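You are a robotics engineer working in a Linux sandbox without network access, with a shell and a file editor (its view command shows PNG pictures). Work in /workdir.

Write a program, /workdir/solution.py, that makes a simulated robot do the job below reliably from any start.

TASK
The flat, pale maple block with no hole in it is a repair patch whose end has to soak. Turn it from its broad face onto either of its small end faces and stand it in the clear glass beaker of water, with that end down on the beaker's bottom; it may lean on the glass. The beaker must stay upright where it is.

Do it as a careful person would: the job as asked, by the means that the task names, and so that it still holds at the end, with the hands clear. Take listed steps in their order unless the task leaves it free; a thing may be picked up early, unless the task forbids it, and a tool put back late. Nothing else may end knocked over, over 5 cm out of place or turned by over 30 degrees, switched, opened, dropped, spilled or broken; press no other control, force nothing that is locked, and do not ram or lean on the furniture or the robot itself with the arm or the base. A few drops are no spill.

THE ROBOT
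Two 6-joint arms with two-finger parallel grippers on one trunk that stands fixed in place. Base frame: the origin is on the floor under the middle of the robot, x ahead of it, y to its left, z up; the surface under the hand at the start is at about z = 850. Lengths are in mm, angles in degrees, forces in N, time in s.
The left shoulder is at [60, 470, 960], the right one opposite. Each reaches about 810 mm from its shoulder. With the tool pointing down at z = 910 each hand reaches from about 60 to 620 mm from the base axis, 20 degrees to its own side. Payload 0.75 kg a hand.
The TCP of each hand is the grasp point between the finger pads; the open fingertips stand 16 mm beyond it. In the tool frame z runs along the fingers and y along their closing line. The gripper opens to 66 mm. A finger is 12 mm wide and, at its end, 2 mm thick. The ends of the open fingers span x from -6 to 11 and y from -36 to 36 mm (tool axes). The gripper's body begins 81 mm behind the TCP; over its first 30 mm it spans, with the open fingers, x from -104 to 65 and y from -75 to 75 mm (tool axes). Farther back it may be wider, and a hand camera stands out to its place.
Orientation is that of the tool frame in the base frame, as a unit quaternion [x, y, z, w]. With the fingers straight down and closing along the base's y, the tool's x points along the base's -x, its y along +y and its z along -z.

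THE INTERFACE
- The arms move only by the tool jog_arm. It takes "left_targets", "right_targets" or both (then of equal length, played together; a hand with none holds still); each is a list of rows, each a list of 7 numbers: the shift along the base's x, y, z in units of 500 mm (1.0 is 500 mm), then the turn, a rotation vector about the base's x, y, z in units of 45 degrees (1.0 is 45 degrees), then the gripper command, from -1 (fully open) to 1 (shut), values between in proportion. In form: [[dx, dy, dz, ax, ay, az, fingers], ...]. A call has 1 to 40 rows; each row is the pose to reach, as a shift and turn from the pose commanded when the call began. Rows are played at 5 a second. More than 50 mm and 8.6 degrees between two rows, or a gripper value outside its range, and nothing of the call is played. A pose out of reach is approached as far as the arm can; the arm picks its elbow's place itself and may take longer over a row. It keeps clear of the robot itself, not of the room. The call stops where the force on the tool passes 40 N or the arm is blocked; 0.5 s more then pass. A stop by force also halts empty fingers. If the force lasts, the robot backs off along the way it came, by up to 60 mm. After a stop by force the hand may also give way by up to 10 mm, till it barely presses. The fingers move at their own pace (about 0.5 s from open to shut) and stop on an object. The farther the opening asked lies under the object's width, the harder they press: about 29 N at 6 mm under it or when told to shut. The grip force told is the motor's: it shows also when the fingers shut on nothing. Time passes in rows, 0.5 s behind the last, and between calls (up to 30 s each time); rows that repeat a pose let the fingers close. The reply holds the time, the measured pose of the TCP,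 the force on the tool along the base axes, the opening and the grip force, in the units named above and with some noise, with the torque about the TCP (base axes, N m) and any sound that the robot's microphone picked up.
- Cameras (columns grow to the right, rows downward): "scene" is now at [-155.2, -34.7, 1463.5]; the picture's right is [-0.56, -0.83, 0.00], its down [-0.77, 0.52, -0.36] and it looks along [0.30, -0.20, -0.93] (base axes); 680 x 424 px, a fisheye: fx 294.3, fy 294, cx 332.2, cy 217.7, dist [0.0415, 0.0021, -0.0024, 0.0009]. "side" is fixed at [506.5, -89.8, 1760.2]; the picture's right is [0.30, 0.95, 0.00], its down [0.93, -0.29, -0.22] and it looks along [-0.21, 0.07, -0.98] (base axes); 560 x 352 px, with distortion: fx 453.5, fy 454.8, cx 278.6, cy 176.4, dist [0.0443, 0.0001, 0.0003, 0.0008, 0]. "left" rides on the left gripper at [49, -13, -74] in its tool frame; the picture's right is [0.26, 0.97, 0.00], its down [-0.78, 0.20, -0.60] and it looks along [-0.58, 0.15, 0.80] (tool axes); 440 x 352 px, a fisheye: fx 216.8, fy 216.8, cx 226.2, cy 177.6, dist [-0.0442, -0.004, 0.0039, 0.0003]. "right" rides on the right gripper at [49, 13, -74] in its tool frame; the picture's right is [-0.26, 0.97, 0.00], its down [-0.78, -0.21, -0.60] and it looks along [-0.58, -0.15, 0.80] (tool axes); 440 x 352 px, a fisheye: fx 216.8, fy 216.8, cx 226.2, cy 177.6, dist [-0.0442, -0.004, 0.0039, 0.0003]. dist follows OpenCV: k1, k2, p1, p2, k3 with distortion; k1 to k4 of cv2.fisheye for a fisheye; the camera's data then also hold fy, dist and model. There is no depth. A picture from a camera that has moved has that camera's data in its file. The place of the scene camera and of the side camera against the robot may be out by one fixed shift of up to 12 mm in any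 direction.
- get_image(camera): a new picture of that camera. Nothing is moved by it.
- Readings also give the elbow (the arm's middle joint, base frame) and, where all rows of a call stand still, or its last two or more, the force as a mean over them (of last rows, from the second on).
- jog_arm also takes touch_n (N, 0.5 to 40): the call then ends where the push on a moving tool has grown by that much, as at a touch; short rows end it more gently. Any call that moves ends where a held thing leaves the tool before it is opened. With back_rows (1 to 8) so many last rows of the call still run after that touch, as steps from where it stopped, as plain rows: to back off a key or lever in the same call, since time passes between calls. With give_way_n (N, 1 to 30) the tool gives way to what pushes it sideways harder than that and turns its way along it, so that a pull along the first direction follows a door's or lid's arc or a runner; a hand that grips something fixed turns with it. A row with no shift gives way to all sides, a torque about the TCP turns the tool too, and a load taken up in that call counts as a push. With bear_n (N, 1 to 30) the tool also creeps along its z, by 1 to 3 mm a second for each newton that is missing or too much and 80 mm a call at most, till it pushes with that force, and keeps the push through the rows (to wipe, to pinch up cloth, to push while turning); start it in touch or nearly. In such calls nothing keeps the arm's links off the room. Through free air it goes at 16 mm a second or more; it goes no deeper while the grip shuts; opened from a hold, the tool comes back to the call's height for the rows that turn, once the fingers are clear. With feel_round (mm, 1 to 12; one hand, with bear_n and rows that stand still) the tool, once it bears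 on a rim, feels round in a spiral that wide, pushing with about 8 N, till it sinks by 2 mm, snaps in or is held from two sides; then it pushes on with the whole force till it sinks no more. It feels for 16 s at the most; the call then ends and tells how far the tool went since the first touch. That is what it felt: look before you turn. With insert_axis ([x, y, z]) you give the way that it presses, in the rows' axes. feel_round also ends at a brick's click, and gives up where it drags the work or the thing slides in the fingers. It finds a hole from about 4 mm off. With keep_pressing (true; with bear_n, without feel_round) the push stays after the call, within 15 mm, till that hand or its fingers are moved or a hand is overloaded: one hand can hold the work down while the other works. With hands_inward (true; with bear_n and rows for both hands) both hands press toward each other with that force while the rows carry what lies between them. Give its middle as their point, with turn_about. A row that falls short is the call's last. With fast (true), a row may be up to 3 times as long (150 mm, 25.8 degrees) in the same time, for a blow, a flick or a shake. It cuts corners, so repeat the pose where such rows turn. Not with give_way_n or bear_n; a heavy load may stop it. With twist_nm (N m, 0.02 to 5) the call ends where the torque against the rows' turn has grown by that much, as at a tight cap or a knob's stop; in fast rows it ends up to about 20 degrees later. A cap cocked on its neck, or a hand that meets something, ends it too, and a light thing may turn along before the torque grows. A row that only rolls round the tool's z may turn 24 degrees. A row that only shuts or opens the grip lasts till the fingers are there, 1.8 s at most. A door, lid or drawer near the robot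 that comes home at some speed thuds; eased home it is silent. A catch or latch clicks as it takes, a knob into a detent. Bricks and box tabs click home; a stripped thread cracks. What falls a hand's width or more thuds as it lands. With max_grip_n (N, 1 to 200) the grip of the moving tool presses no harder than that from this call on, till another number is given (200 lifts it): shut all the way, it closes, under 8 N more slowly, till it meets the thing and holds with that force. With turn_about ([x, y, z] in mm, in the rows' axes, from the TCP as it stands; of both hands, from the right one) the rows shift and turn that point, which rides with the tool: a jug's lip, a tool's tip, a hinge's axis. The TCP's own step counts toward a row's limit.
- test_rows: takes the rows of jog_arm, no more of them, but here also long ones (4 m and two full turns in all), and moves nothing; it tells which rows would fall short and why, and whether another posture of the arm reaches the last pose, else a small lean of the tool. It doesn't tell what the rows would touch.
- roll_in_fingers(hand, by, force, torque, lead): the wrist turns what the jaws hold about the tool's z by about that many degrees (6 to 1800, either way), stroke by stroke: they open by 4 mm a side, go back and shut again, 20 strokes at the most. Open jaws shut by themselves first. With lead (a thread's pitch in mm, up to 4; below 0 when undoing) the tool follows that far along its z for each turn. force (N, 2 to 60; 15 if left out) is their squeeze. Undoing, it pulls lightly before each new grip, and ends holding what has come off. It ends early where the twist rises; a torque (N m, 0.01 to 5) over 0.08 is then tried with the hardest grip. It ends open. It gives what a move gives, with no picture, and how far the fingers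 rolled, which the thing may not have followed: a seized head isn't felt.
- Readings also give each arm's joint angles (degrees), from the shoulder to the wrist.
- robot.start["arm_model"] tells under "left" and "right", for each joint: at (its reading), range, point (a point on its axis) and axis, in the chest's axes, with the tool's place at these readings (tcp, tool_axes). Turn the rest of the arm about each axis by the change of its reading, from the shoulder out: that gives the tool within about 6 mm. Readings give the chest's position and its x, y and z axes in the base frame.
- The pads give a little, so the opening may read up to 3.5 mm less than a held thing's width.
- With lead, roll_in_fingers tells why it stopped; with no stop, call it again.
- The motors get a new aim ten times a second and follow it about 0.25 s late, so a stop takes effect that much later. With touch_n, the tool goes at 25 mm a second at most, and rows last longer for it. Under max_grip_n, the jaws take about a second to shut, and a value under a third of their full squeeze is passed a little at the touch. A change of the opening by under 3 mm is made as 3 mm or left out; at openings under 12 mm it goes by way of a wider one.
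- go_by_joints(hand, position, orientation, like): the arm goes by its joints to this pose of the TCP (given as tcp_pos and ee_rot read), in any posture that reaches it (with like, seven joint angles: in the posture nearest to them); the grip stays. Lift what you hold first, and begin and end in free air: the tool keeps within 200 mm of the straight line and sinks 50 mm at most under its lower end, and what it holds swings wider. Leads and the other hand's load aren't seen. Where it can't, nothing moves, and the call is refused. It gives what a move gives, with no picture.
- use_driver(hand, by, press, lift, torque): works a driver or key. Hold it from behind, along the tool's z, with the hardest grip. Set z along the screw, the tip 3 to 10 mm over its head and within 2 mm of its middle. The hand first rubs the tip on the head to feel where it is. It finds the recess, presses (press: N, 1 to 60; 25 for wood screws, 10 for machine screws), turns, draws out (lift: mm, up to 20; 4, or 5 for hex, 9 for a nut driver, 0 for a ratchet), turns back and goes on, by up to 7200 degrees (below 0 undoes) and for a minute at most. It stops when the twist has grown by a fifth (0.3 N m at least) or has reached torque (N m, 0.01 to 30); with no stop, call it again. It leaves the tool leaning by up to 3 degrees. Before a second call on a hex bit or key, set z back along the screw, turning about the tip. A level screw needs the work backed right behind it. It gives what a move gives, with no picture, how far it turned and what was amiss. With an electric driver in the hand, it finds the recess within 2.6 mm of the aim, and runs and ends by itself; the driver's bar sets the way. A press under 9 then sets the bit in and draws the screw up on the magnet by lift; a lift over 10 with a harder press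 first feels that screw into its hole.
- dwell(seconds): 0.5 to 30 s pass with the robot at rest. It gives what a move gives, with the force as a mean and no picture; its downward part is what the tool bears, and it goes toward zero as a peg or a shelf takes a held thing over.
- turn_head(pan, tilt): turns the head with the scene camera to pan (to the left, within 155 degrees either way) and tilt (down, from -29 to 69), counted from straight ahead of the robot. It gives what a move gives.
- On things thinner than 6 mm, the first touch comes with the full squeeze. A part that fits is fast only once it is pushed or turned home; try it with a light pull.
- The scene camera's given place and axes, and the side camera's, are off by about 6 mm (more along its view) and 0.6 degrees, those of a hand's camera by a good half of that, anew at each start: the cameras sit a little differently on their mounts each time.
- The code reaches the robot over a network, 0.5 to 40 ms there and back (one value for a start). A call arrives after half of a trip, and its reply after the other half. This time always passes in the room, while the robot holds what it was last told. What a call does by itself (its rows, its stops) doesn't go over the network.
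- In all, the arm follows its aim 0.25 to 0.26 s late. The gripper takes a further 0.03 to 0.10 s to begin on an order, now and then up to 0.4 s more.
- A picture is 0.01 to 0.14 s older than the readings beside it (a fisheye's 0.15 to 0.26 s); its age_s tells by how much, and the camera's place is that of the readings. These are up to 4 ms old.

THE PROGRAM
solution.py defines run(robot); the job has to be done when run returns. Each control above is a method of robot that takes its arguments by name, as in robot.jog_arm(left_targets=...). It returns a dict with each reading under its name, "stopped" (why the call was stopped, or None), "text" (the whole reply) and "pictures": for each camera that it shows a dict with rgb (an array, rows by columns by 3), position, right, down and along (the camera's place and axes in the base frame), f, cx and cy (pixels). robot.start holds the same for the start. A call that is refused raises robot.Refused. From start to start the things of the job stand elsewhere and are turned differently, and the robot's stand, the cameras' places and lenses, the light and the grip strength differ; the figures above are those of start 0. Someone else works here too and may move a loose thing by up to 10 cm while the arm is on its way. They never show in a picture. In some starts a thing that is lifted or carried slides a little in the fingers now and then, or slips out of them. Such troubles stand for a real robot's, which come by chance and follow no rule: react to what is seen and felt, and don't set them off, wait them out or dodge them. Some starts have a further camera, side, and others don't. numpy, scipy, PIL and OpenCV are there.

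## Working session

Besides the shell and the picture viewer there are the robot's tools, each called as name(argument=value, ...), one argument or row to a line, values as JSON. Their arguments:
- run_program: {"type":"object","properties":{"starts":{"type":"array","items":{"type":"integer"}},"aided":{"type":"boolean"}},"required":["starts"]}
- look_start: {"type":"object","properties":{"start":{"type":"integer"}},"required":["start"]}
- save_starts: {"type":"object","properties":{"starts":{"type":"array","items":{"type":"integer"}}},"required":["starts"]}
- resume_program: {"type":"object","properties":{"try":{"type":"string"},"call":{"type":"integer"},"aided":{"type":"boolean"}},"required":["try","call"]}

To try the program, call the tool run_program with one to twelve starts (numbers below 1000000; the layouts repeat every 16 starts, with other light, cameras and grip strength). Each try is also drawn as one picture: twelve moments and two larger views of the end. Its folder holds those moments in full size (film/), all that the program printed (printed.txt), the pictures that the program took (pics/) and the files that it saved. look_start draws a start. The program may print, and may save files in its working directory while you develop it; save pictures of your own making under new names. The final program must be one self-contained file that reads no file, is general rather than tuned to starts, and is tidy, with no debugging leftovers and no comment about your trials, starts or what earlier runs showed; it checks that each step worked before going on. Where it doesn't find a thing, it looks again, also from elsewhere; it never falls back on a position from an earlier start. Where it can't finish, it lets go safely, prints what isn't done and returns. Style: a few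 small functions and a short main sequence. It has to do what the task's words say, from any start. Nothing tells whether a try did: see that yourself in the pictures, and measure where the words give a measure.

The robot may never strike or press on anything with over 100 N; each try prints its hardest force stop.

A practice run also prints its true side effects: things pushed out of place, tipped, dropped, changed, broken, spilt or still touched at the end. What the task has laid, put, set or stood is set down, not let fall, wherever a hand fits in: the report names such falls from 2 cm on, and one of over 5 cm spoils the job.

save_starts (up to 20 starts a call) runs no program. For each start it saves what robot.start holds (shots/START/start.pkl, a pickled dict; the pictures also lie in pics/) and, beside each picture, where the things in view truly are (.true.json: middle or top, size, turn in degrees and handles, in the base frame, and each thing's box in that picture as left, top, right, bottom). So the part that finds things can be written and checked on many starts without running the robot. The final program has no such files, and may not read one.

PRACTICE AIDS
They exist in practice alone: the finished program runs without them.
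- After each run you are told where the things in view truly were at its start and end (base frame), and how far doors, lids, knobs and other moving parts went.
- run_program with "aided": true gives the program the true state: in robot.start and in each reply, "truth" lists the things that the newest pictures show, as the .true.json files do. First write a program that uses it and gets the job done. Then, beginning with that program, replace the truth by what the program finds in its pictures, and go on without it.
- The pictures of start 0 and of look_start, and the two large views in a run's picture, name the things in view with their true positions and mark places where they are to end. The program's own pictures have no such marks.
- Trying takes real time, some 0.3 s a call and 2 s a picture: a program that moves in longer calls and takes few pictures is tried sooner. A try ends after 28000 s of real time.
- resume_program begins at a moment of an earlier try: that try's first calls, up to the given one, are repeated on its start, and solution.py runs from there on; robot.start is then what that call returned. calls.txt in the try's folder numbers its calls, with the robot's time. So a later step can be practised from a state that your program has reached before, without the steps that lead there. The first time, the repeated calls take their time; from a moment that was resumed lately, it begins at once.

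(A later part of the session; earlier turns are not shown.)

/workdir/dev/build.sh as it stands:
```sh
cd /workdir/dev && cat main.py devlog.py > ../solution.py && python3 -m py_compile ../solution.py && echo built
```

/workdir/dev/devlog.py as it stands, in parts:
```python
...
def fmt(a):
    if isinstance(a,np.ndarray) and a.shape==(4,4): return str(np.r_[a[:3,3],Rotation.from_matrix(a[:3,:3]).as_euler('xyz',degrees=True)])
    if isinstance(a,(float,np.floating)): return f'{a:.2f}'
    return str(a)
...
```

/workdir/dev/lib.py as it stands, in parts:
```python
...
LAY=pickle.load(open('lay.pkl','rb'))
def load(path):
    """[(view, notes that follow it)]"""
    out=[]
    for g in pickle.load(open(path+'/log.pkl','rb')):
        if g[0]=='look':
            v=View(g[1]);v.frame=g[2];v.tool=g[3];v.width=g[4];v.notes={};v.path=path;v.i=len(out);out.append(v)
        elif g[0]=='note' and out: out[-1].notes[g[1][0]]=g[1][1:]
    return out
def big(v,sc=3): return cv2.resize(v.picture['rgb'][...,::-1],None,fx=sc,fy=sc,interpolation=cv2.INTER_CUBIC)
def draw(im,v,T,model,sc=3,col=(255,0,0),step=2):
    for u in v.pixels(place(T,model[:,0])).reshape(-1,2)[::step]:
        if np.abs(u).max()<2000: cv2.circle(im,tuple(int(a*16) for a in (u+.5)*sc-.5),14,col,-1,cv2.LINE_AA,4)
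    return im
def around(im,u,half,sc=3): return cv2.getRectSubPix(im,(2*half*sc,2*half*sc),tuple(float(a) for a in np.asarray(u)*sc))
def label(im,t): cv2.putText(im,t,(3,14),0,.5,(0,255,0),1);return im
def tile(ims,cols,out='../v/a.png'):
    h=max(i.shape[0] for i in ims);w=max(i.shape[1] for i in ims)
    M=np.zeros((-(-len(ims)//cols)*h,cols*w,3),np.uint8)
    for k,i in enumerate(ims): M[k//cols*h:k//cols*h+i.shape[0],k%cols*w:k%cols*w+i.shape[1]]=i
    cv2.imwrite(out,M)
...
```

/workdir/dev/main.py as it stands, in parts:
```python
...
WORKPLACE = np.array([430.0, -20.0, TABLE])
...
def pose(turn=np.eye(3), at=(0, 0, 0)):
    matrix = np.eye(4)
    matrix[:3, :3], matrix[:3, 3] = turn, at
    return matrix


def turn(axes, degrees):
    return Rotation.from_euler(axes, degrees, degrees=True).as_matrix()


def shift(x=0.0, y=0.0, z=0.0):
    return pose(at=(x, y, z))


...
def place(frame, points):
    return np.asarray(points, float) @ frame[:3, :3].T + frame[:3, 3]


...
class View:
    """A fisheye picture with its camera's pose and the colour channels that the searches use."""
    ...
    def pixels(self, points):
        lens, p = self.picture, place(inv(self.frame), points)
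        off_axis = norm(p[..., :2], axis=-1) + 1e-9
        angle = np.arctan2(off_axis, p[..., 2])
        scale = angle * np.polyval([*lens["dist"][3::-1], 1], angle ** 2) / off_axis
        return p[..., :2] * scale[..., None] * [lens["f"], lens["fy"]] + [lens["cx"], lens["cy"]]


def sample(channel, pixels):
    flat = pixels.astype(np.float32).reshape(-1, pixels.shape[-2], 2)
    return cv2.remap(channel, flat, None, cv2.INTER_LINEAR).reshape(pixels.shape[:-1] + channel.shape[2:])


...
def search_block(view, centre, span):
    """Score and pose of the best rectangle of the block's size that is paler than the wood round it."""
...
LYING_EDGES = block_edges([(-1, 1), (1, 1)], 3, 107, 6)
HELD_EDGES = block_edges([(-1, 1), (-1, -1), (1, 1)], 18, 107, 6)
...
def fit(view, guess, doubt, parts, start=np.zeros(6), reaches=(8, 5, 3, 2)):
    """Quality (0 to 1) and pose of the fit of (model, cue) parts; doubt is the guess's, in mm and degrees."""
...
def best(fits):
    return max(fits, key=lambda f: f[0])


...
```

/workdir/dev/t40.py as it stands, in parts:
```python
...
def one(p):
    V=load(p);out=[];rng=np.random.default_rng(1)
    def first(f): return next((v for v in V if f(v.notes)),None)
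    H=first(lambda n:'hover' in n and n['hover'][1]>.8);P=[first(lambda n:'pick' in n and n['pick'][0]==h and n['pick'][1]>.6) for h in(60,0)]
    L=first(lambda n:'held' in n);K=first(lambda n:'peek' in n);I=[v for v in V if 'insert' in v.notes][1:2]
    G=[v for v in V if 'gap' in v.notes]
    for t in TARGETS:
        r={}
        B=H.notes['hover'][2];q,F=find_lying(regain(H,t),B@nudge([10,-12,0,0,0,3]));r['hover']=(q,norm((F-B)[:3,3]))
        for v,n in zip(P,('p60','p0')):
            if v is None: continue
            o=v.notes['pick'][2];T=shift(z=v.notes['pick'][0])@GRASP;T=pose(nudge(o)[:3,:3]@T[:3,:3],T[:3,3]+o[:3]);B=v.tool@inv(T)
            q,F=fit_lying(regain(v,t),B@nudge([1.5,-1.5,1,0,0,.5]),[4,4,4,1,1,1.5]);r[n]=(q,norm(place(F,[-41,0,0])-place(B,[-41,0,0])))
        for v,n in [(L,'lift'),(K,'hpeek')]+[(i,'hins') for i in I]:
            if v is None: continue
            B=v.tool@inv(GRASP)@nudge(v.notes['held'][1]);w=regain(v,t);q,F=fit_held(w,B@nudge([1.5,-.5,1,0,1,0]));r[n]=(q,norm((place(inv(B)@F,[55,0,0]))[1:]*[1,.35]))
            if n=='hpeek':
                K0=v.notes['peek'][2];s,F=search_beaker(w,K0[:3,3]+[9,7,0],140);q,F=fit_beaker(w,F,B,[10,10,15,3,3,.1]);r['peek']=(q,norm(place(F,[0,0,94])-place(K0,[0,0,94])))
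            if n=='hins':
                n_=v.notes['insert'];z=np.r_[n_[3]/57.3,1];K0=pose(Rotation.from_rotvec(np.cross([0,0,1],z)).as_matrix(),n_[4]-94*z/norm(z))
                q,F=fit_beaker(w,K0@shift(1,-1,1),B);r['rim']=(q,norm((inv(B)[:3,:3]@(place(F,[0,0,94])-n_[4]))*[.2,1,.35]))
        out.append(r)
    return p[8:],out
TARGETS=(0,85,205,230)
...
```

```bash
cd /workdir/dev; sed -i "s/n\['hover'\]\[1\]>.8)/n['hover'][1]>.7)/" t40.py; python3 - <<'E'
s=open('t40.py').read()
s=s.replace("    L=first(","    if H is None: return p[8:],[{} for t in TARGETS]\n    L=first(")
open('t40.py','w').write(s)
s=open('t19.py').read()
s=s.split("  S=[int")[0]
open('t19.py','w').write(s)
E
sh build.sh; export OMP_NUM_THREADS=1; time python3 t40.py 016 020; head -20 t16.py; time python3 t19.py
```

```text
built
bench green 0
   hover q [(0.75, '30'), (0.79, '39'), (0.81, '27')] err [(4.0, '35'), (3.5, '25'), (3.1, '41')]
   p60 q [(0.74, '37'), (0.77, '17'), (0.77, '39')] err [(1.6, '27'), (1.6, '17'), (1.4, '25')]
   p0 q [(0.54, '41'), (0.68, '44'), (0.71, '17')] err [(4.7, '17'), (2.9, '41'), (2.7, '44')]
   lift q [(0.65, '39'), (0.66, '30'), (0.72, '32')] err [(0.7, '25'), (0.5, '24'), (0.4, '29')]
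   hpeek q [(0.76, '17'), (0.78, '17'), (0.78, '33')] err [(0.3, '25'), (0.3, '17'), (0.3, '17')]
   peek q [(0.56, '29'), (0.58, '32'), (0.59, '17')] err [(0.5, '29'), (0.3, '38'), (0.3, '33')]
   hins q [(0.82, '37'), (0.84, '30'), (0.85, '19')] err [(0.2, '36'), (0.2, '42'), (0.2, '26')]
   rim q [(0.42, '29'), (0.53, '17'), (0.55, '17')] err [(0.3, '33'), (0.2, '17'), (0.1, '19')]
bench green 85
   hover q [(0.71, '39'), (0.74, '30'), (0.81, '33')] err [(0.9, '41'), (0.5, '31'), (0.4, '34')]
   p60 q [(0.73, '39'), (0.74, '17'), (0.78, '32')] err [(0.5, '39'), (0.2, '26'), (0.2, '43')]
   p0 q [(0.64, '17'), (0.67, '39'), (0.69, '17')] err [(2.0, '33'), (1.1, '33'), (0.5, '17')]
   lift q [(0.6, '30'), (0.61, '39'), (0.65, '29')] err [(0.2, '19'), (0.2, '39'), (0.2, '37')]
   hpeek q [(0.77, '33'), (0.79, '17'), (0.8, '37')] err [(1.0, '44'), (0.1, '33'), (0.1, '34')]
   peek q [(0.45, '29'), (0.49, '41'), (0.51, '37')] err [(0.6, '29'), (0.3, '37'), (0.3, '26')]
   hins q [(0.83, '30'), (0.83, '34'), (0.84, '32')] err [(0.3, '32'), (0.2, '33'), (0.2, '36')]
   rim q [(0.29, '29'), (0.45, '17'), (0.46, '38')] err [(0.3, '29'), (0.3, '17'), (0.2, '33')]
bench green 205
   hover q [(0.49, '17'), (0.51, '17'), (0.6, '19')] err [(61.1, '19'), (43.1, '17'), (42.9, '17')]
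   p60 q [(0.73, '34'), (0.74, '30'), (0.77, '37')] err [(4.0, '34'), (2.8, '38'), (2.6, '41')]
   p0 q [(0.55, '17'), (0.62, '39'), (0.65, '41')] err [(4.8, '33'), (4.5, '41'), (4.0, '33')]
   lift q [(0.78, '29'), (0.78, '42'), (0.79, '39')] err [(0.5, '36'), (0.4, '41'), (0.4, '33')]
   hpeek q [(0.8, '34'), (0.82, '33'), (0.83, '41')] err [(1.4, '32'), (1.3, '33'), (1.2, '17')]
   peek q [(0.13, '33'), (0.13, '33'), (0.13, '37')] err [(135.3, '32'), (128.9, '33'), (119.6, '33')]
   hins q [(0.72, '41'), (0.77, '34'), (0.78, '30')] err [(0.5, '35'), (0.4, '32'), (0.4, '37')]
   rim q [(0.47, '29'), (0.58, '17'), (0.59, '17')] err [(0.3, '33'), (0.3, '32'), (0.3, '37')]
bench green 230
   hover q [(0.45, '24'), (0.55, '39'), (0.59, '25')] err [(99.7, '24'), (94.9, '32'), (43.1, '39')]
   p60 q [(0.56, '25'), (0.6, '41'), (0.73, '30')] err [(2.1, '34'), (1.9, '41'), (1.8, '33')]
   p0 q [(0.48, '17'), (0.52, '17'), (0.58, '39')] err [(6.2, '31'), (4.9, '17'), (4.2, '41')]
   lift q [(0.76, '42'), (0.77, '24'), (0.77, '25')] err [(3.3, '25'), (3.1, '37'), (0.3, '26')]
   hpeek q [(0.81, '34'), (0.82, '32'), (0.84, '37')] err [(1.4, '33'), (1.2, '33'), (1.1, '17')]
   peek q [(0.12, '33'), (0.13, '33'), (0.16, '17')] err [(138.3, '32'), (121.4, '17'), (117.2, '19')]
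   hins q [(0.82, '30'), (0.82, '34'), (0.83, '41')] err [(0.7, '37'), (0.6, '17'), (0.5, '42')]
   rim q [(0.5, '29'), (0.58, '17'), (0.6, '17')] err [(0.6, '32'), (0.5, '17'), (0.5, '37')]
exec(open('lib.py').read())
import json
def truth(s):
    t=json.load(open(f'../shots/{s}/pics/000_scene.true.json'))
    t=t['things'];k=[a for a in t if 'beaker' in a['name']]; b=[a for a in t if 'patch' in a['name']]
    return b[0] if b else None,k[0] if k else None
_bc=best_cell
if __name__=='__main__':
  for s in range(76):
    st=pickle.load(open(f'../shots/{s}/start.pkl','rb'));b,k=truth(s);L=LAY[s%16]
    assert np.allclose(b['centre'],L[0],atol=1.1) and np.allclose(k['centre'],L[2],atol=1.1),(s,b,k,L)
    v=View(st['pictures']['scene'])
    B=search_block(v,WORKPLACE,300);K=search_beaker(v,WORKPLACE,300)
    # best false: paint the true thing out
    v2=View(st['pictures']['scene']);u=v2.pixels(np.array(L[0]));cv2.circle(v2.wood,tuple(int(a) for a in u),22,0,-1)
    B2=search_block(v2,WORKPLACE,300)
    u=v2.pixels(np.array(L[2])-[0,0,20]);cv2.circle(v2.warm,tuple(int(a) for a in u),18,float(np.median(v2.warm[v2.wood>0])),-1)
    K2=search_beaker(v2,WORKPLACE,300)
    eb,ek=norm(B[1][:2,3]-L[0][:2]),norm(K[1][:2,3]-L[2][:2])
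    print(s,f'block {B[0]:.2f} {B2[0]:.2f} err {eb:.0f} | beaker {K[0]:.2f} {K2[0]:.2f} err {ek:.0f}','<<<' if max(eb,ek)>35 or B[0]-B2[0]<.15 or K[0]-K2[0]<.15 else '')
[[   0.12   34.      0.42    0.31   17.03  284.    -74.  ]
 [   0.13    0.      0.55    0.42    2.83  208.   -260.  ]
 [   0.14   66.      0.41    0.27    7.07  284.    -94.  ]
 [   0.17   18.      0.45    0.28   19.03  574.   -236.  ]
 [   0.2    28.      0.51    0.31    1.41  308.    -68.  ]
 [   0.2    60.      0.53    0.33   15.81  316.    -50.  ]
 [   0.21   44.      0.52    0.31   15.3   312.    -56.  ]
 [   0.21   12.      0.57    0.36   19.65  194.   -170.  ]] 0.4138440787792206 0.44642454385757446 26.0
[[  0.    55.     0.87   0.87 458.25 434.23 280.78]
 [  0.11  39.     0.64   0.53  14.11 445.83 286.34]
 [  0.14  30.     0.71   0.58  17.51 404.34 283.39]
 [  0.15  35.     0.74   0.59  14.59 336.47 303.22]
 [  0.15   7.     0.78   0.64   3.98 584.   -54.  ]
 [  0.15   0.     1.     0.84   6.62 482.   280.  ]
 [  0.16  72.     0.82   0.65  15.98 340.85 304.12]
 [  0.19  27.     0.92   0.73  28.   410.32 282.87]] 0.6361202597618103 0.8678402900695801 458.25208260125817
real	1m23.733s
user	2m37.675s
sys	0m2.017s

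real	0m33.116s
user	0m37.898s
sys	0m2.782s
```

```bash
cd /workdir/dev; cat > t41.py <<'E'
exec(open('lib.py').read())
out=[]
for s in range(76):
    st=pickle.load(open(f'../shots/{s}/start.pkl','rb'))['pictures'];r=[s]
    for c in('scene','right'):
        v=View(st[c]);m=(v.warm>.3)&(v.rgb[...,0]>70);r+=list(np.median(v.rgb[m],0))
    out.append(r)
out=np.array(out).astype(int)
print(out[np.argsort(out[:,5])][[0,1,2,3,4,20,38,55,-10,-9,-8,-7,-6,-5,-4,-3,-2,-1]])
print(out[np.argsort(out[:,2])][[0,1,2,38,-5,-4,-3,-2,-1]])
ims=[]
for s in (55,0):
    v=View(pickle.load(open(f'../shots/{s}/start.pkl','rb'))['pictures']['scene']);im=big(v,1)
    B=search_block(v,WORKPLACE,300)[1];draw(im,v,B,LYING_EDGES,1);ims+=[im,cv2.cvtColor(np.clip((v.pale-np.median(v.pale[v.wood>0]))*300+128,0,255).astype(np.uint8),cv2.COLOR_GRAY2BGR)]
tile(ims,2)
E
python3 t41.py; cat ../shots/55/pics/000_scene.true.json | head -60
```

```text
[[ 50 202 163 103 161 125  80]
 [ 71 168 124  78 174 130  82]
 [ 17 177 141  99 167 131  92]
 [ 67 177 135  87 168 134  86]
 [ 73 112  93  68 179 134  83]
 [ 11 171 122  87 189 145  96]
 [ 41 175 141  96 193 158 108]
 [  6 194 151  92 208 166 107]
 [ 55 220 168 113 230 181 125]
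 [ 65 147 127  95 239 182 115]
 [ 54 189 150 100 242 182 119]
 [ 59 192 152  97 227 184 119]
 [ 75 155 120  85 231 185 117]
 [ 28 186 150 102 222 189 140]
 [  8 195 151  99 241 190 126]
 [ 40 185 138  86 253 204 131]
 [ 57 198 156 101 251 204 142]
 [  9 199 151  99 254 209 145]]
[[ 37 101  82  65 209 151  97]
 [ 73 112  93  68 179 134  83]
 [ 68 113  95  73 219 162 102]
 [ 17 177 141  99 167 131  92]
 [  7 212 164 111 210 173 125]
 [ 43 206 164 110 213 165 110]
 [ 55 220 168 113 230 181 125]
 [  2 225 172 112 211 164 106]
 [  1 225 180 115 205 165 108]]
{"time_s": 0.0, "things": [{"name": "maple repair patch", "centre": [511.0, -171.0, 856.0], "size": [110.0, 60.0, 12.0], "yaw": -135.0, "tilt": 0, "foot_top_z": [850.0, 862.0], "box": [354, 144, 394, 173]}, {"name": "lab beaker", "centre": [328.0, 22.0, 897.0], "size": [75.0, 71.0, 95.0], "yaw": 136.0, "tilt": 0, "foot_top_z": [850.0, 945.0], "box": [294, 177, 324, 222]}]}
```

View /workdir/v/a.png

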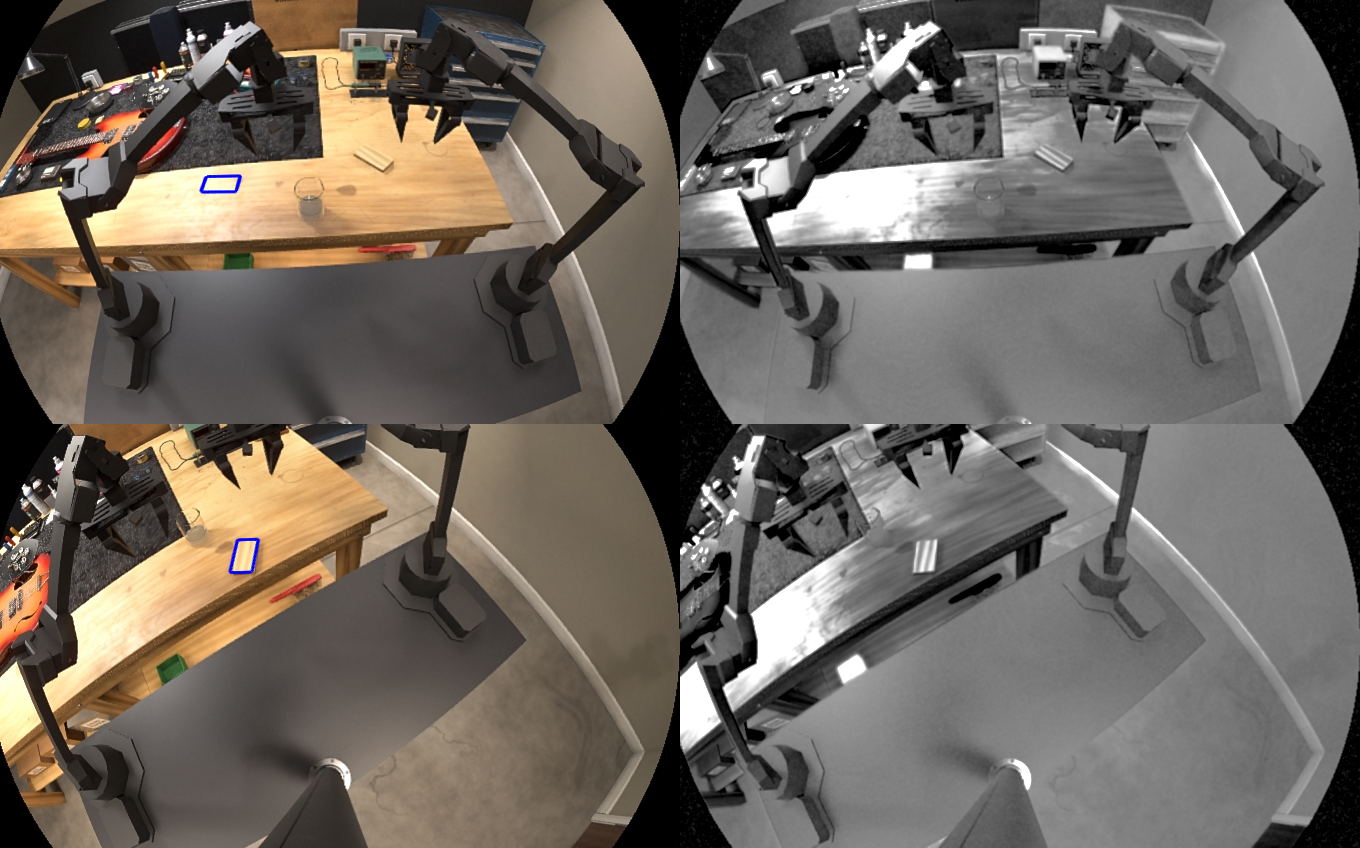

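```bash
cd /workdir/dev; cat > t42.py <<'E'
exec(open('lib.py').read())
np.set_printoptions(precision=2)
ims=[]
for p in sorted(glob.glob('../runs/01[56]_*'))[:24:2]+['../runs/009_start9','../runs/009_start8']:
    try: V=load(p)
    except Exception as e: print(p,e);continue
    H=next((v for v in V if 'hover' in v.notes and v.notes['hover'][1]>.7),None)
    if H is None: continue
    B=H.notes['hover'][2]
    g=np.stack(np.meshgrid(np.arange(-75,76,2.),np.arange(-50,51,2.)),-1);P=np.concatenate([g,6+0*g[...,:1]],-1)
    c=np.log(sample(H.rgb,H.pixels(place(B,P)))+8)
    ins=(abs(g)<[51,26]).all(-1);out=(abs(g)>[62,37]).any(-1)&(c[...,0]>4.5)
    f=lambda c:np.stack([c[:,1],c[:,1]-c[:,0],c[:,2]-c[:,1]],1)
    a,b=f(c[ins]),f(c[out])
    print(p[-12:],'block',np.median(a,0),a.std(0),'bench',np.median(b,0),b.std(0),'d',np.median(a,0)-np.median(b,0))
V=load('../runs/020_start40')
for v in [v for v in V if 'hover' in v.notes][:2]:
    ims+=[big(v,1)]+[cv2.cvtColor(np.clip((c-np.median(c[v.wood>0]))*500+128,0,255).astype(np.uint8),cv2.COLOR_GRAY2BGR) for c in(v.pale,np.log(cv2.GaussianBlur(v.rgb[...,2],(0,0),.7)+8)-v.green)]
tile(ims,3)
E
python3 t42.py
```

```text
/015_start14 block [ 5.15 -0.2  -0.38] [0.07 0.02 0.04] bench [ 5.05 -0.26 -0.43] [0.09 0.02 0.02] d [0.1  0.06 0.05]
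/015_start16 block [ 5.29 -0.11 -0.35] [0.08 0.03 0.04] bench [ 5.05 -0.19 -0.38] [0.19 0.03 0.04] d [0.24 0.09 0.04]
/015_start18 block [ 5.14 -0.21 -0.36] [0.08 0.02 0.04] bench [ 5.   -0.29 -0.42] [0.12 0.02 0.02] d [0.14 0.08 0.06]
/015_start20 block [ 5.28 -0.2  -0.42] [0.06 0.02 0.04] bench [ 5.25 -0.25 -0.46] [0.09 0.02 0.04] d [0.03 0.05 0.04]
/015_start22 block [ 5.32 -0.16 -0.34] [0.06 0.02 0.03] bench [ 5.29 -0.2  -0.38] [0.11 0.02 0.05] d [0.03 0.04 0.03]
/015_start24 block [ 5.1  -0.19 -0.37] [0.06 0.02 0.04] bench [ 5.   -0.25 -0.41] [0.14 0.03 0.04] d [0.1  0.06 0.04]
/016_start17 block [ 5.16 -0.15 -0.26] [0.06 0.01 0.03] bench [ 5.09 -0.21 -0.28] [0.13 0.03 0.06] d [0.07 0.05 0.03]
/016_start24 block [ 5.1  -0.19 -0.37] [0.06 0.02 0.04] bench [ 5.   -0.25 -0.41] [0.14 0.03 0.04] d [0.1  0.06 0.04]
/016_start26 block [ 5.22 -0.17 -0.31] [0.06 0.02 0.03] bench [ 4.97 -0.24 -0.35] [0.18 0.03 0.06] d [0.25 0.08 0.04]
/016_start29 block [ 5.19 -0.17 -0.36] [0.07 0.01 0.04] bench [ 5.02 -0.24 -0.42] [0.25 0.03 0.05] d [0.17 0.08 0.06]
/016_start31 block [ 5.35 -0.12 -0.33] [0.06 0.02 0.03] bench [ 5.1  -0.21 -0.37] [0.13 0.03 0.06] d [0.25 0.09 0.04]
/016_start33 block [ 5.18 -0.19 -0.39] [0.07 0.02 0.04] bench [ 5.13 -0.25 -0.42] [0.15 0.04 0.06] d [0.06 0.05 0.03]
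s/009_start9 block [ 5.46 -0.11 -0.31] [0.05 0.05 0.04] bench [ 5.31 -0.23 -0.37] [0.14 0.08 0.08] d [0.15 0.12 0.06]
s/009_start8 block [ 5.35 -0.15 -0.36] [0.06 0.03 0.04] bench [ 5.25 -0.23 -0.39] [0.11 0.04 0.04] d [0.11 0.07 0.03]
```

View /workdir/v/a.png

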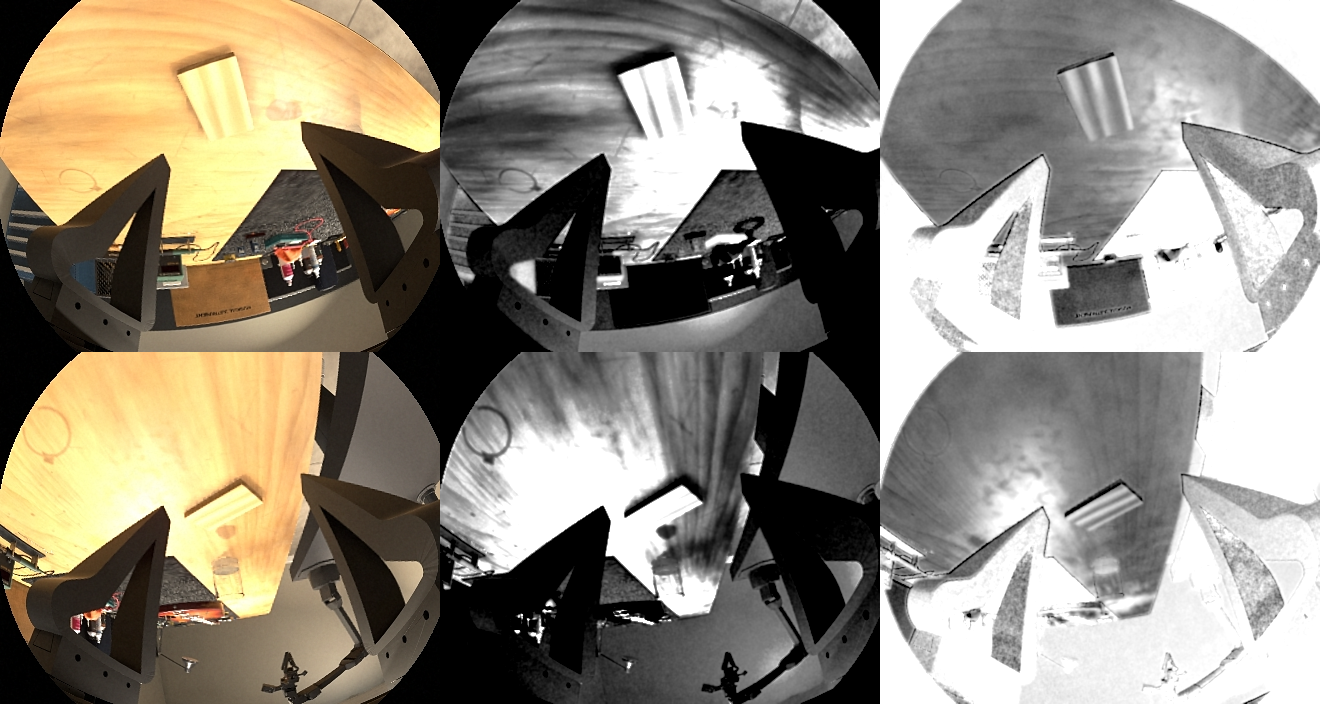

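```bash
cd /workdir/dev; cat > t43.py <<'E'
exec(open('lib.py').read())
np.set_printoptions(precision=2)
ims=[];prof=[]
for p in sorted(glob.glob('../runs/01[56]_*'))[:24]+['../runs/009_start9','../runs/009_start8']:
    V=load(p)
    H=next((v for v in V if 'hover' in v.notes and v.notes['hover'][1]>.7),None)
    if H is None: continue
    B=H.notes['hover'][2]
    g=np.stack(np.meshgrid(np.arange(-45,45,.5),np.arange(-70,70,.5)),-1)[...,::-1];P=np.concatenate([g,6+0*g[...,:1]],-1)
    c=sample(H.rgb,H.pixels(place(B,P)))
    ims.append(label(np.ascontiguousarray(c[...,::-1].astype(np.uint8)),p[-2:]))
tile(ims,9)
E
python3 t43.py
```

```text
(no output)
```

View /workdir/v/a.png

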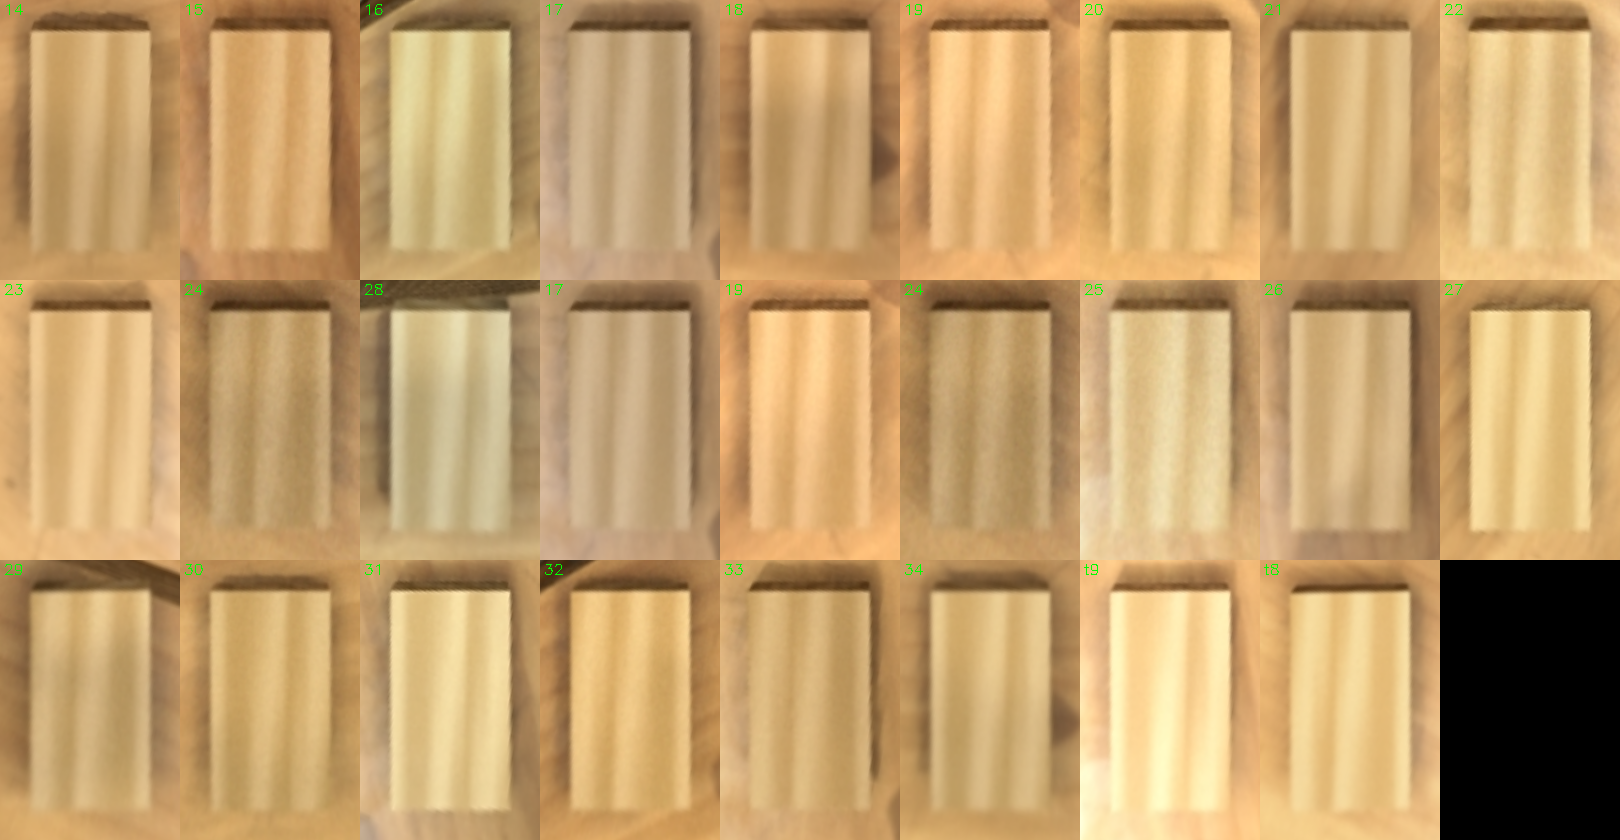

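save_starts(
  starts=[76,77,78,79,80,81,82,83,84,85,86,87,88,89,90,91,92,93,94,95],
)

```text
shots/76: start.pkl, pics/000_scene.true.json, pics/000_right.true.json, pics/000_left.true.json, pics/000_side.true.json
shots/77: start.pkl, pics/000_scene.true.json, pics/000_right.true.json, pics/000_left.true.json, pics/000_side.true.json
shots/78: start.pkl, pics/000_scene.true.json, pics/000_right.true.json, pics/000_left.true.json, pics/000_side.true.json
shots/79: start.pkl, pics/000_scene.true.json, pics/000_right.true.json, pics/000_left.true.json, pics/000_side.true.json
shots/80: start.pkl, pics/000_scene.true.json, pics/000_right.true.json, pics/000_left.true.json, pics/000_side.true.json
shots/81: start.pkl, pics/000_scene.true.json, pics/000_right.true.json, pics/000_left.true.json, pics/000_side.true.json
shots/82: start.pkl, pics/000_scene.true.json, pics/000_right.true.json, pics/000_left.true.json, pics/000_side.true.json
shots/83: start.pkl, pics/000_scene.true.json, pics/000_right.true.json, pics/000_left.true.json, pics/000_side.true.json
shots/84: start.pkl, pics/000_scene.true.json, pics/000_right.true.json, pics/000_left.true.json, pics/000_side.true.json
shots/85: start.pkl, pics/000_scene.true.json, pics/000_right.true.json, pics/000_left.true.json, pics/000_side.true.json
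shots/86: start.pkl, pics/000_scene.true.json, pics/000_right.true.json, pics/000_left.true.json, pics/000_side.true.json
shots/87: start.pkl, pics/000_scene.true.json, pics/000_right.true.json, pics/000_left.true.json, pics/000_side.true.json
shots/88: start.pkl, pics/000_scene.true.json, pics/000_right.true.json, pics/000_left.true.json, pics/000_side.true.json
shots/89: start.pkl, pics/000_scene.true.json, pics/000_right.true.json, pics/000_left.true.json, pics/000_side.true.json
shots/90: start.pkl, pics/000_scene.true.json, pics/000_right.true.json, pics/000_left.true.json, pics/000_side.true.json
shots/91: start.pkl, pics/000_scene.true.json, pics/000_right.true.json, pics/000_left.true.json, pics/000_side.true.json
shots/92: start.pkl, pics/000_scene.true.json, pics/000_right.true.json, pics/000_left.true.json, pics/000_side.true.json
shots/93: start.pkl, pics/000_scene.true.json, pics/000_right.true.json, pics/000_left.true.json, pics/000_side.true.json
shots/94: start.pkl, pics/000_scene.true.json, pics/000_right.true.json, pics/000_left.true.json, pics/000_side.true.json
shots/95: start.pkl, pics/000_scene.true.json, pics/000_right.true.json, pics/000_left.true.json, pics/000_side.true.json
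```

save_starts(
  starts=[96,97,98,99,100,101,102,103,104,105,106,107,108,109,110,111,112,113,114,115],
)

```text
shots/96: start.pkl, pics/000_scene.true.json, pics/000_right.true.json, pics/000_left.true.json, pics/000_side.true.json
shots/97: start.pkl, pics/000_scene.true.json, pics/000_right.true.json, pics/000_left.true.json, pics/000_side.true.json
shots/98: start.pkl, pics/000_scene.true.json, pics/000_right.true.json, pics/000_left.true.json, pics/000_side.true.json
shots/99: start.pkl, pics/000_scene.true.json, pics/000_right.true.json, pics/000_left.true.json, pics/000_side.true.json
shots/100: start.pkl, pics/000_scene.true.json, pics/000_right.true.json, pics/000_left.true.json, pics/000_side.true.json
shots/101: start.pkl, pics/000_scene.true.json, pics/000_right.true.json, pics/000_left.true.json, pics/000_side.true.json
shots/102: start.pkl, pics/000_scene.true.json, pics/000_right.true.json, pics/000_left.true.json, pics/000_side.true.json
shots/103: start.pkl, pics/000_scene.true.json, pics/000_right.true.json, pics/000_left.true.json, pics/000_side.true.json
shots/104: start.pkl, pics/000_scene.true.json, pics/000_right.true.json, pics/000_left.true.json, pics/000_side.true.json
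shots/105: start.pkl, pics/000_scene.true.json, pics/000_right.true.json, pics/000_left.true.json, pics/000_side.true.json
shots/106: start.pkl, pics/000_scene.true.json, pics/000_right.true.json, pics/000_left.true.json, pics/000_side.true.json
shots/107: start.pkl, pics/000_scene.true.json, pics/000_right.true.json, pics/000_left.true.json, pics/000_side.true.json
shots/108: start.pkl, pics/000_scene.true.json, pics/000_right.true.json, pics/000_left.true.json, pics/000_side.true.json
shots/109: start.pkl, pics/000_scene.true.json, pics/000_right.true.json, pics/000_left.true.json, pics/000_side.true.json
shots/110: start.pkl, pics/000_scene.true.json, pics/000_right.true.json, pics/000_left.true.json, pics/000_side.true.json
shots/111: start.pkl, pics/000_scene.true.json, pics/000_right.true.json, pics/000_left.true.json, pics/000_side.true.json
shots/112: start.pkl, pics/000_scene.true.json, pics/000_right.true.json, pics/000_left.true.json, pics/000_side.true.json
shots/113: start.pkl, pics/000_scene.true.json, pics/000_right.true.json, pics/000_left.true.json, pics/000_side.true.json
shots/114: start.pkl, pics/000_scene.true.json, pics/000_right.true.json, pics/000_left.true.json, pics/000_side.true.json
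shots/115: start.pkl, pics/000_scene.true.json, pics/000_right.true.json, pics/000_left.true.json, pics/000_side.true.json
```

save_starts(
  starts=[116,117,118,119,120,121,122,123,124,125,126,127,128,129,130,131,132,133,134,135],
)

```text
shots/116: start.pkl, pics/000_scene.true.json, pics/000_right.true.json, pics/000_left.true.json, pics/000_side.true.json
shots/117: start.pkl, pics/000_scene.true.json, pics/000_right.true.json, pics/000_left.true.json, pics/000_side.true.json
shots/118: start.pkl, pics/000_scene.true.json, pics/000_right.true.json, pics/000_left.true.json, pics/000_side.true.json
shots/119: start.pkl, pics/000_scene.true.json, pics/000_right.true.json, pics/000_left.true.json, pics/000_side.true.json
shots/120: start.pkl, pics/000_scene.true.json, pics/000_right.true.json, pics/000_left.true.json, pics/000_side.true.json
shots/121: start.pkl, pics/000_scene.true.json, pics/000_right.true.json, pics/000_left.true.json, pics/000_side.true.json
shots/122: start.pkl, pics/000_scene.true.json, pics/000_right.true.json, pics/000_left.true.json, pics/000_side.true.json
shots/123: start.pkl, pics/000_scene.true.json, pics/000_right.true.json, pics/000_left.true.json, pics/000_side.true.json
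shots/124: start.pkl, pics/000_scene.true.json, pics/000_right.true.json, pics/000_left.true.json, pics/000_side.true.json
shots/125: start.pkl, pics/000_scene.true.json, pics/000_right.true.json, pics/000_left.true.json, pics/000_side.true.json
shots/126: start.pkl, pics/000_scene.true.json, pics/000_right.true.json, pics/000_left.true.json, pics/000_side.true.json
shots/127: start.pkl, pics/000_scene.true.json, pics/000_right.true.json, pics/000_left.true.json, pics/000_side.true.json
shots/128: start.pkl, pics/000_scene.true.json, pics/000_right.true.json, pics/000_left.true.json, pics/000_side.true.json
shots/129: start.pkl, pics/000_scene.true.json, pics/000_right.true.json, pics/000_left.true.json, pics/000_side.true.json
shots/130: start.pkl, pics/000_scene.true.json, pics/000_right.true.json, pics/000_left.true.json, pics/000_side.true.json
shots/131: start.pkl, pics/000_scene.true.json, pics/000_right.true.json, pics/000_left.true.json, pics/000_side.true.json
shots/132: start.pkl, pics/000_scene.true.json, pics/000_right.true.json, pics/000_left.true.json, pics/000_side.true.json
shots/133: start.pkl, pics/000_scene.true.json, pics/000_right.true.json, pics/000_left.true.json, pics/000_side.true.json
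shots/134: start.pkl, pics/000_scene.true.json, pics/000_right.true.json, pics/000_left.true.json, pics/000_side.true.json
shots/135: start.pkl, pics/000_scene.true.json, pics/000_right.true.json, pics/000_left.true.json, pics/000_side.true.json
```

save_starts(
  starts=[136,137,138,139,140,141,142,143,144,145,146,147,148,149,150,151,152,153,154,155],
)

```text
shots/136: start.pkl, pics/000_scene.true.json, pics/000_right.true.json, pics/000_left.true.json, pics/000_side.true.json
shots/137: start.pkl, pics/000_scene.true.json, pics/000_right.true.json, pics/000_left.true.json, pics/000_side.true.json
shots/138: start.pkl, pics/000_scene.true.json, pics/000_right.true.json, pics/000_left.true.json, pics/000_side.true.json
shots/139: start.pkl, pics/000_scene.true.json, pics/000_right.true.json, pics/000_left.true.json, pics/000_side.true.json
shots/140: start.pkl, pics/000_scene.true.json, pics/000_right.true.json, pics/000_left.true.json, pics/000_side.true.json
shots/141: start.pkl, pics/000_scene.true.json, pics/000_right.true.json, pics/000_left.true.json, pics/000_side.true.json
shots/142: start.pkl, pics/000_scene.true.json, pics/000_right.true.json, pics/000_left.true.json, pics/000_side.true.json
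shots/143: start.pkl, pics/000_scene.true.json, pics/000_right.true.json, pics/000_left.true.json, pics/000_side.true.json
shots/144: start.pkl, pics/000_scene.true.json, pics/000_right.true.json, pics/000_left.true.json, pics/000_side.true.json
shots/145: start.pkl, pics/000_scene.true.json, pics/000_right.true.json, pics/000_left.true.json, pics/000_side.true.json
shots/146: start.pkl, pics/000_scene.true.json, pics/000_right.true.json, pics/000_left.true.json, pics/000_side.true.json
shots/147: start.pkl, pics/000_scene.true.json, pics/000_right.true.json, pics/000_left.true.json, pics/000_side.true.json
shots/148: start.pkl, pics/000_scene.true.json, pics/000_right.true.json, pics/000_left.true.json, pics/000_side.true.json
shots/149: start.pkl, pics/000_scene.true.json, pics/000_right.true.json, pics/000_left.true.json, pics/000_side.true.json
shots/150: start.pkl, pics/000_scene.true.json, pics/000_right.true.json, pics/000_left.true.json, pics/000_side.true.json
shots/151: start.pkl, pics/000_scene.true.json, pics/000_right.true.json, pics/000_left.true.json, pics/000_side.true.json
shots/152: start.pkl, pics/000_scene.true.json, pics/000_right.true.json, pics/000_left.true.json, pics/000_side.true.json
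shots/153: start.pkl, pics/000_scene.true.json, pics/000_right.true.json, pics/000_left.true.json, pics/000_side.true.json
shots/154: start.pkl, pics/000_scene.true.json, pics/000_right.true.json, pics/000_left.true.json, pics/000_side.true.json
shots/155: start.pkl, pics/000_scene.true.json, pics/000_right.true.json, pics/000_left.true.json, pics/000_side.true.json
```

```bash
cd /workdir/dev; cat > t41.py <<'E'
exec(open('lib.py').read())
out=[]
for s in range(156):
    st=pickle.load(open(f'../shots/{s}/start.pkl','rb'))['pictures'];r=[s]
    for c in('scene','right'):
        v=View(st[c]);m=(v.warm>.3)&(v.rgb[...,0]>70);r+=list(np.median(v.rgb[m],0))+[v.rgb.mean(),100*(v.rgb[...,0][m]>252).mean()]
    out.append(r)
out=np.array(out).astype(int)
print(out[np.argsort(out[:,7])][[0,1,2,3,78]]);print(out[np.argsort(out[:,10])][-16:])
print(out[np.argsort(out[:,2])][[0,1,2,3,4,78,-5,-4,-3,-2,-1]])
for p in('020_start40','009_start9','020_start41'):
    V=load('../runs/'+p)
    print(p,[(int(v.rgb.mean()),int(np.median(v.rgb[...,1][(v.warm>.3)&(v.rgb[...,0]>70)]))) for v in V[:24]])
E
python3 t41.py
```

```text
[[153 174 127  81  79   0 154 119  80  61   0]
 [ 83 125 103  78  75   0 167 120  74  69   0]
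 [105 182 136  85  81   0 178 125  84  77   0]
 [ 50 202 163 103  83   0 161 125  80  67   0]
 [ 99 116  97  70  65   0 213 160 101  85   2]]
[[102 198 155  98  85   0 234 186 124  95  23]
 [107 192 149  94  84   0 238 189 123 104  25]
 [154 238 178 112 110  34 241 193 131  97  28]
 [131 190 144  93  80   9 235 184 128 100  32]
 [ 89 202 160 107  87   0 243 194 135  95  33]
 [ 65 147 127  95  90   1 239 182 115 109  35]
 [ 85 215 166 106  95  20 241 192 129 103  36]
 [  8 195 151  99  76   0 241 190 126 102  37]
 [111 196 150  98  90   7 246 197 127 104  38]
 [ 54 189 150 100  83   0 242 182 119 101  39]
 [147 223 168 112  95  24 251 206 144 116  42]
 [ 57 198 156 101  89   7 251 204 142 104  44]
 [144 189 139  92  86   0 250 189 127 106  44]
 [123 135 114  90  87   0 252 206 133 114  49]
 [ 40 185 138  86  77   7 253 204 131 111  52]
 [  9 199 151  99  85   0 254 209 145 113  62]]
[[ 37 101  82  65  69   0 209 151  97  83   0]
 [139 102  86  68  70   0 196 151  97  81   0]
 [140 114  91  68  71   0 189 144  93  76   0]
 [ 73 112  93  68  70   0 179 134  83  73   0]
 [ 68 113  95  73  72   0 219 162 102  87   6]
 [ 40 185 138  86  77   7 253 204 131 111  52]
 [  2 225 172 112  94  15 211 164 106  85   0]
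 [154 238 178 112 110  34 241 193 131  97  28]
 [143 236 179 119  96  29 224 187 125  99   0]
 [  1 225 180 115  95  11 205 165 108  90   0]
 [113 240 182 116  98  32 212 161 101  89   0]]
020_start40 [(120, 198), (123, 205), (122, 212), (122, 208), (120, 200), (124, 206), (123, 203), (125, 212), (111, 196), (110, 194), (111, 195), (121, 200), (117, 203), (123, 210), (112, 189), (117, 199), (116, 188), (122, 209), (119, 204), (122, 203), (120, 199), (122, 201), (117, 204), (115, 200)]
009_start9 [(109, 191), (113, 197), (120, 193), (126, 197), (120, 184), (115, 174), (115, 175), (112, 179), (101, 165), (107, 174), (106, 169), (107, 172), (105, 169), (97, 157), (106, 169), (103, 164), (103, 162), (96, 148), (101, 153), (110, 163), (100, 160)]
020_start41 [(86, 167), (85, 166), (95, 171), (86, 149), (87, 147), (98, 160), (91, 159), (81, 143), (76, 137), (73, 132), (78, 138), (77, 137), (80, 141), (83, 141), (85, 142), (83, 140), (80, 135), (88, 159)]
```

```bash
cd /workdir/dev; cat > t44.py <<'E'
exec(open('lib.py').read())
# data sets for the block search
def regain(v,target):
    if not target: return v
    g=np.median(v.rgb[...,1][(v.warm>.3)&(v.rgb[...,0]>70)]);p=dict(v.picture);p['rgb']=np.clip(v.rgb*target/g,0,255).astype(np.uint8)
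    w=View(p);w.frame=v.frame;return w
if __name__=='__main__':
    D=[]
    for p in sorted(glob.glob('../runs/01[56]_*')+glob.glob('../runs/020_*')+glob.glob('../runs/009_*')):
        for v in load(p):
            if 'hover' in v.notes and v.notes['hover'][1]>.7 and not p.endswith('020_start40'): D.append((p[8:]+f'/{v.i}',v.picture,v.frame,v.notes['hover'][2]))
    V=[v for v in load('../runs/020_start40') if 'hover' in v.notes];ims=[]
    L=LAY[8]
    for v in V[:8]:
        T=pose(turn('z',L[1]),L[0])
        q,F=best(fit(v,T@shift(x,y),[10,10,15,3,3,4],[(HELD_EDGES,any_edge)],reaches=(10,6,3,2)) for x in(-15,0,15) for y in(-15,-5,5,15)) 
        q2,F2=best(fit(v,T@pose(turn('z',180))@shift(x,y),[10,10,15,3,3,4],[(HELD_EDGES,any_edge)],reaches=(10,6,3,2)) for x in(-15,0,15) for y in(-15,-5,5,15)) 
        if q2>q:q,F=q2,F2
        ims.append(label(around(draw(big(v),v,F,HELD_EDGES,step=4),v.pixels(F[:3,3]),65),f'{q:.2f}'));print(q,fmt(F));D.append((f'40/{v.i}',v.picture,v.frame,F))
    tile(ims,4);pickle.dump(D,open('hov.pkl','wb'));print(len(D))
E
python3 t44.py
```

```text
0.9107834955289197 [ 393.3 -129.6  848.6   -4.5   -0.1   30.9]
0.8551028279665482 [ 369.4 -125.3  844.     0.7    1.2   32.6]
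0.9371209479876268 [ 380.8 -127.8  847.1   -1.5    0.7   31.9]
0.9208105591976011 [ 394.2 -129.2  847.7   -4.8   -0.6   31. ]
0.907277906650744 [ 393.9 -130.1  848.    -4.9   -0.2   31. ]
0.8820166810034685 [ 370.9 -130.7  847.1   -0.9    2.    32.6]
0.8375475528389567 [ 381.1 -143.5  866.2    2.4   -0.4   31.7]
0.9097585902332556 [ 404.2 -127.8  853.4   -3.8   -1.2   30.8]
77
```

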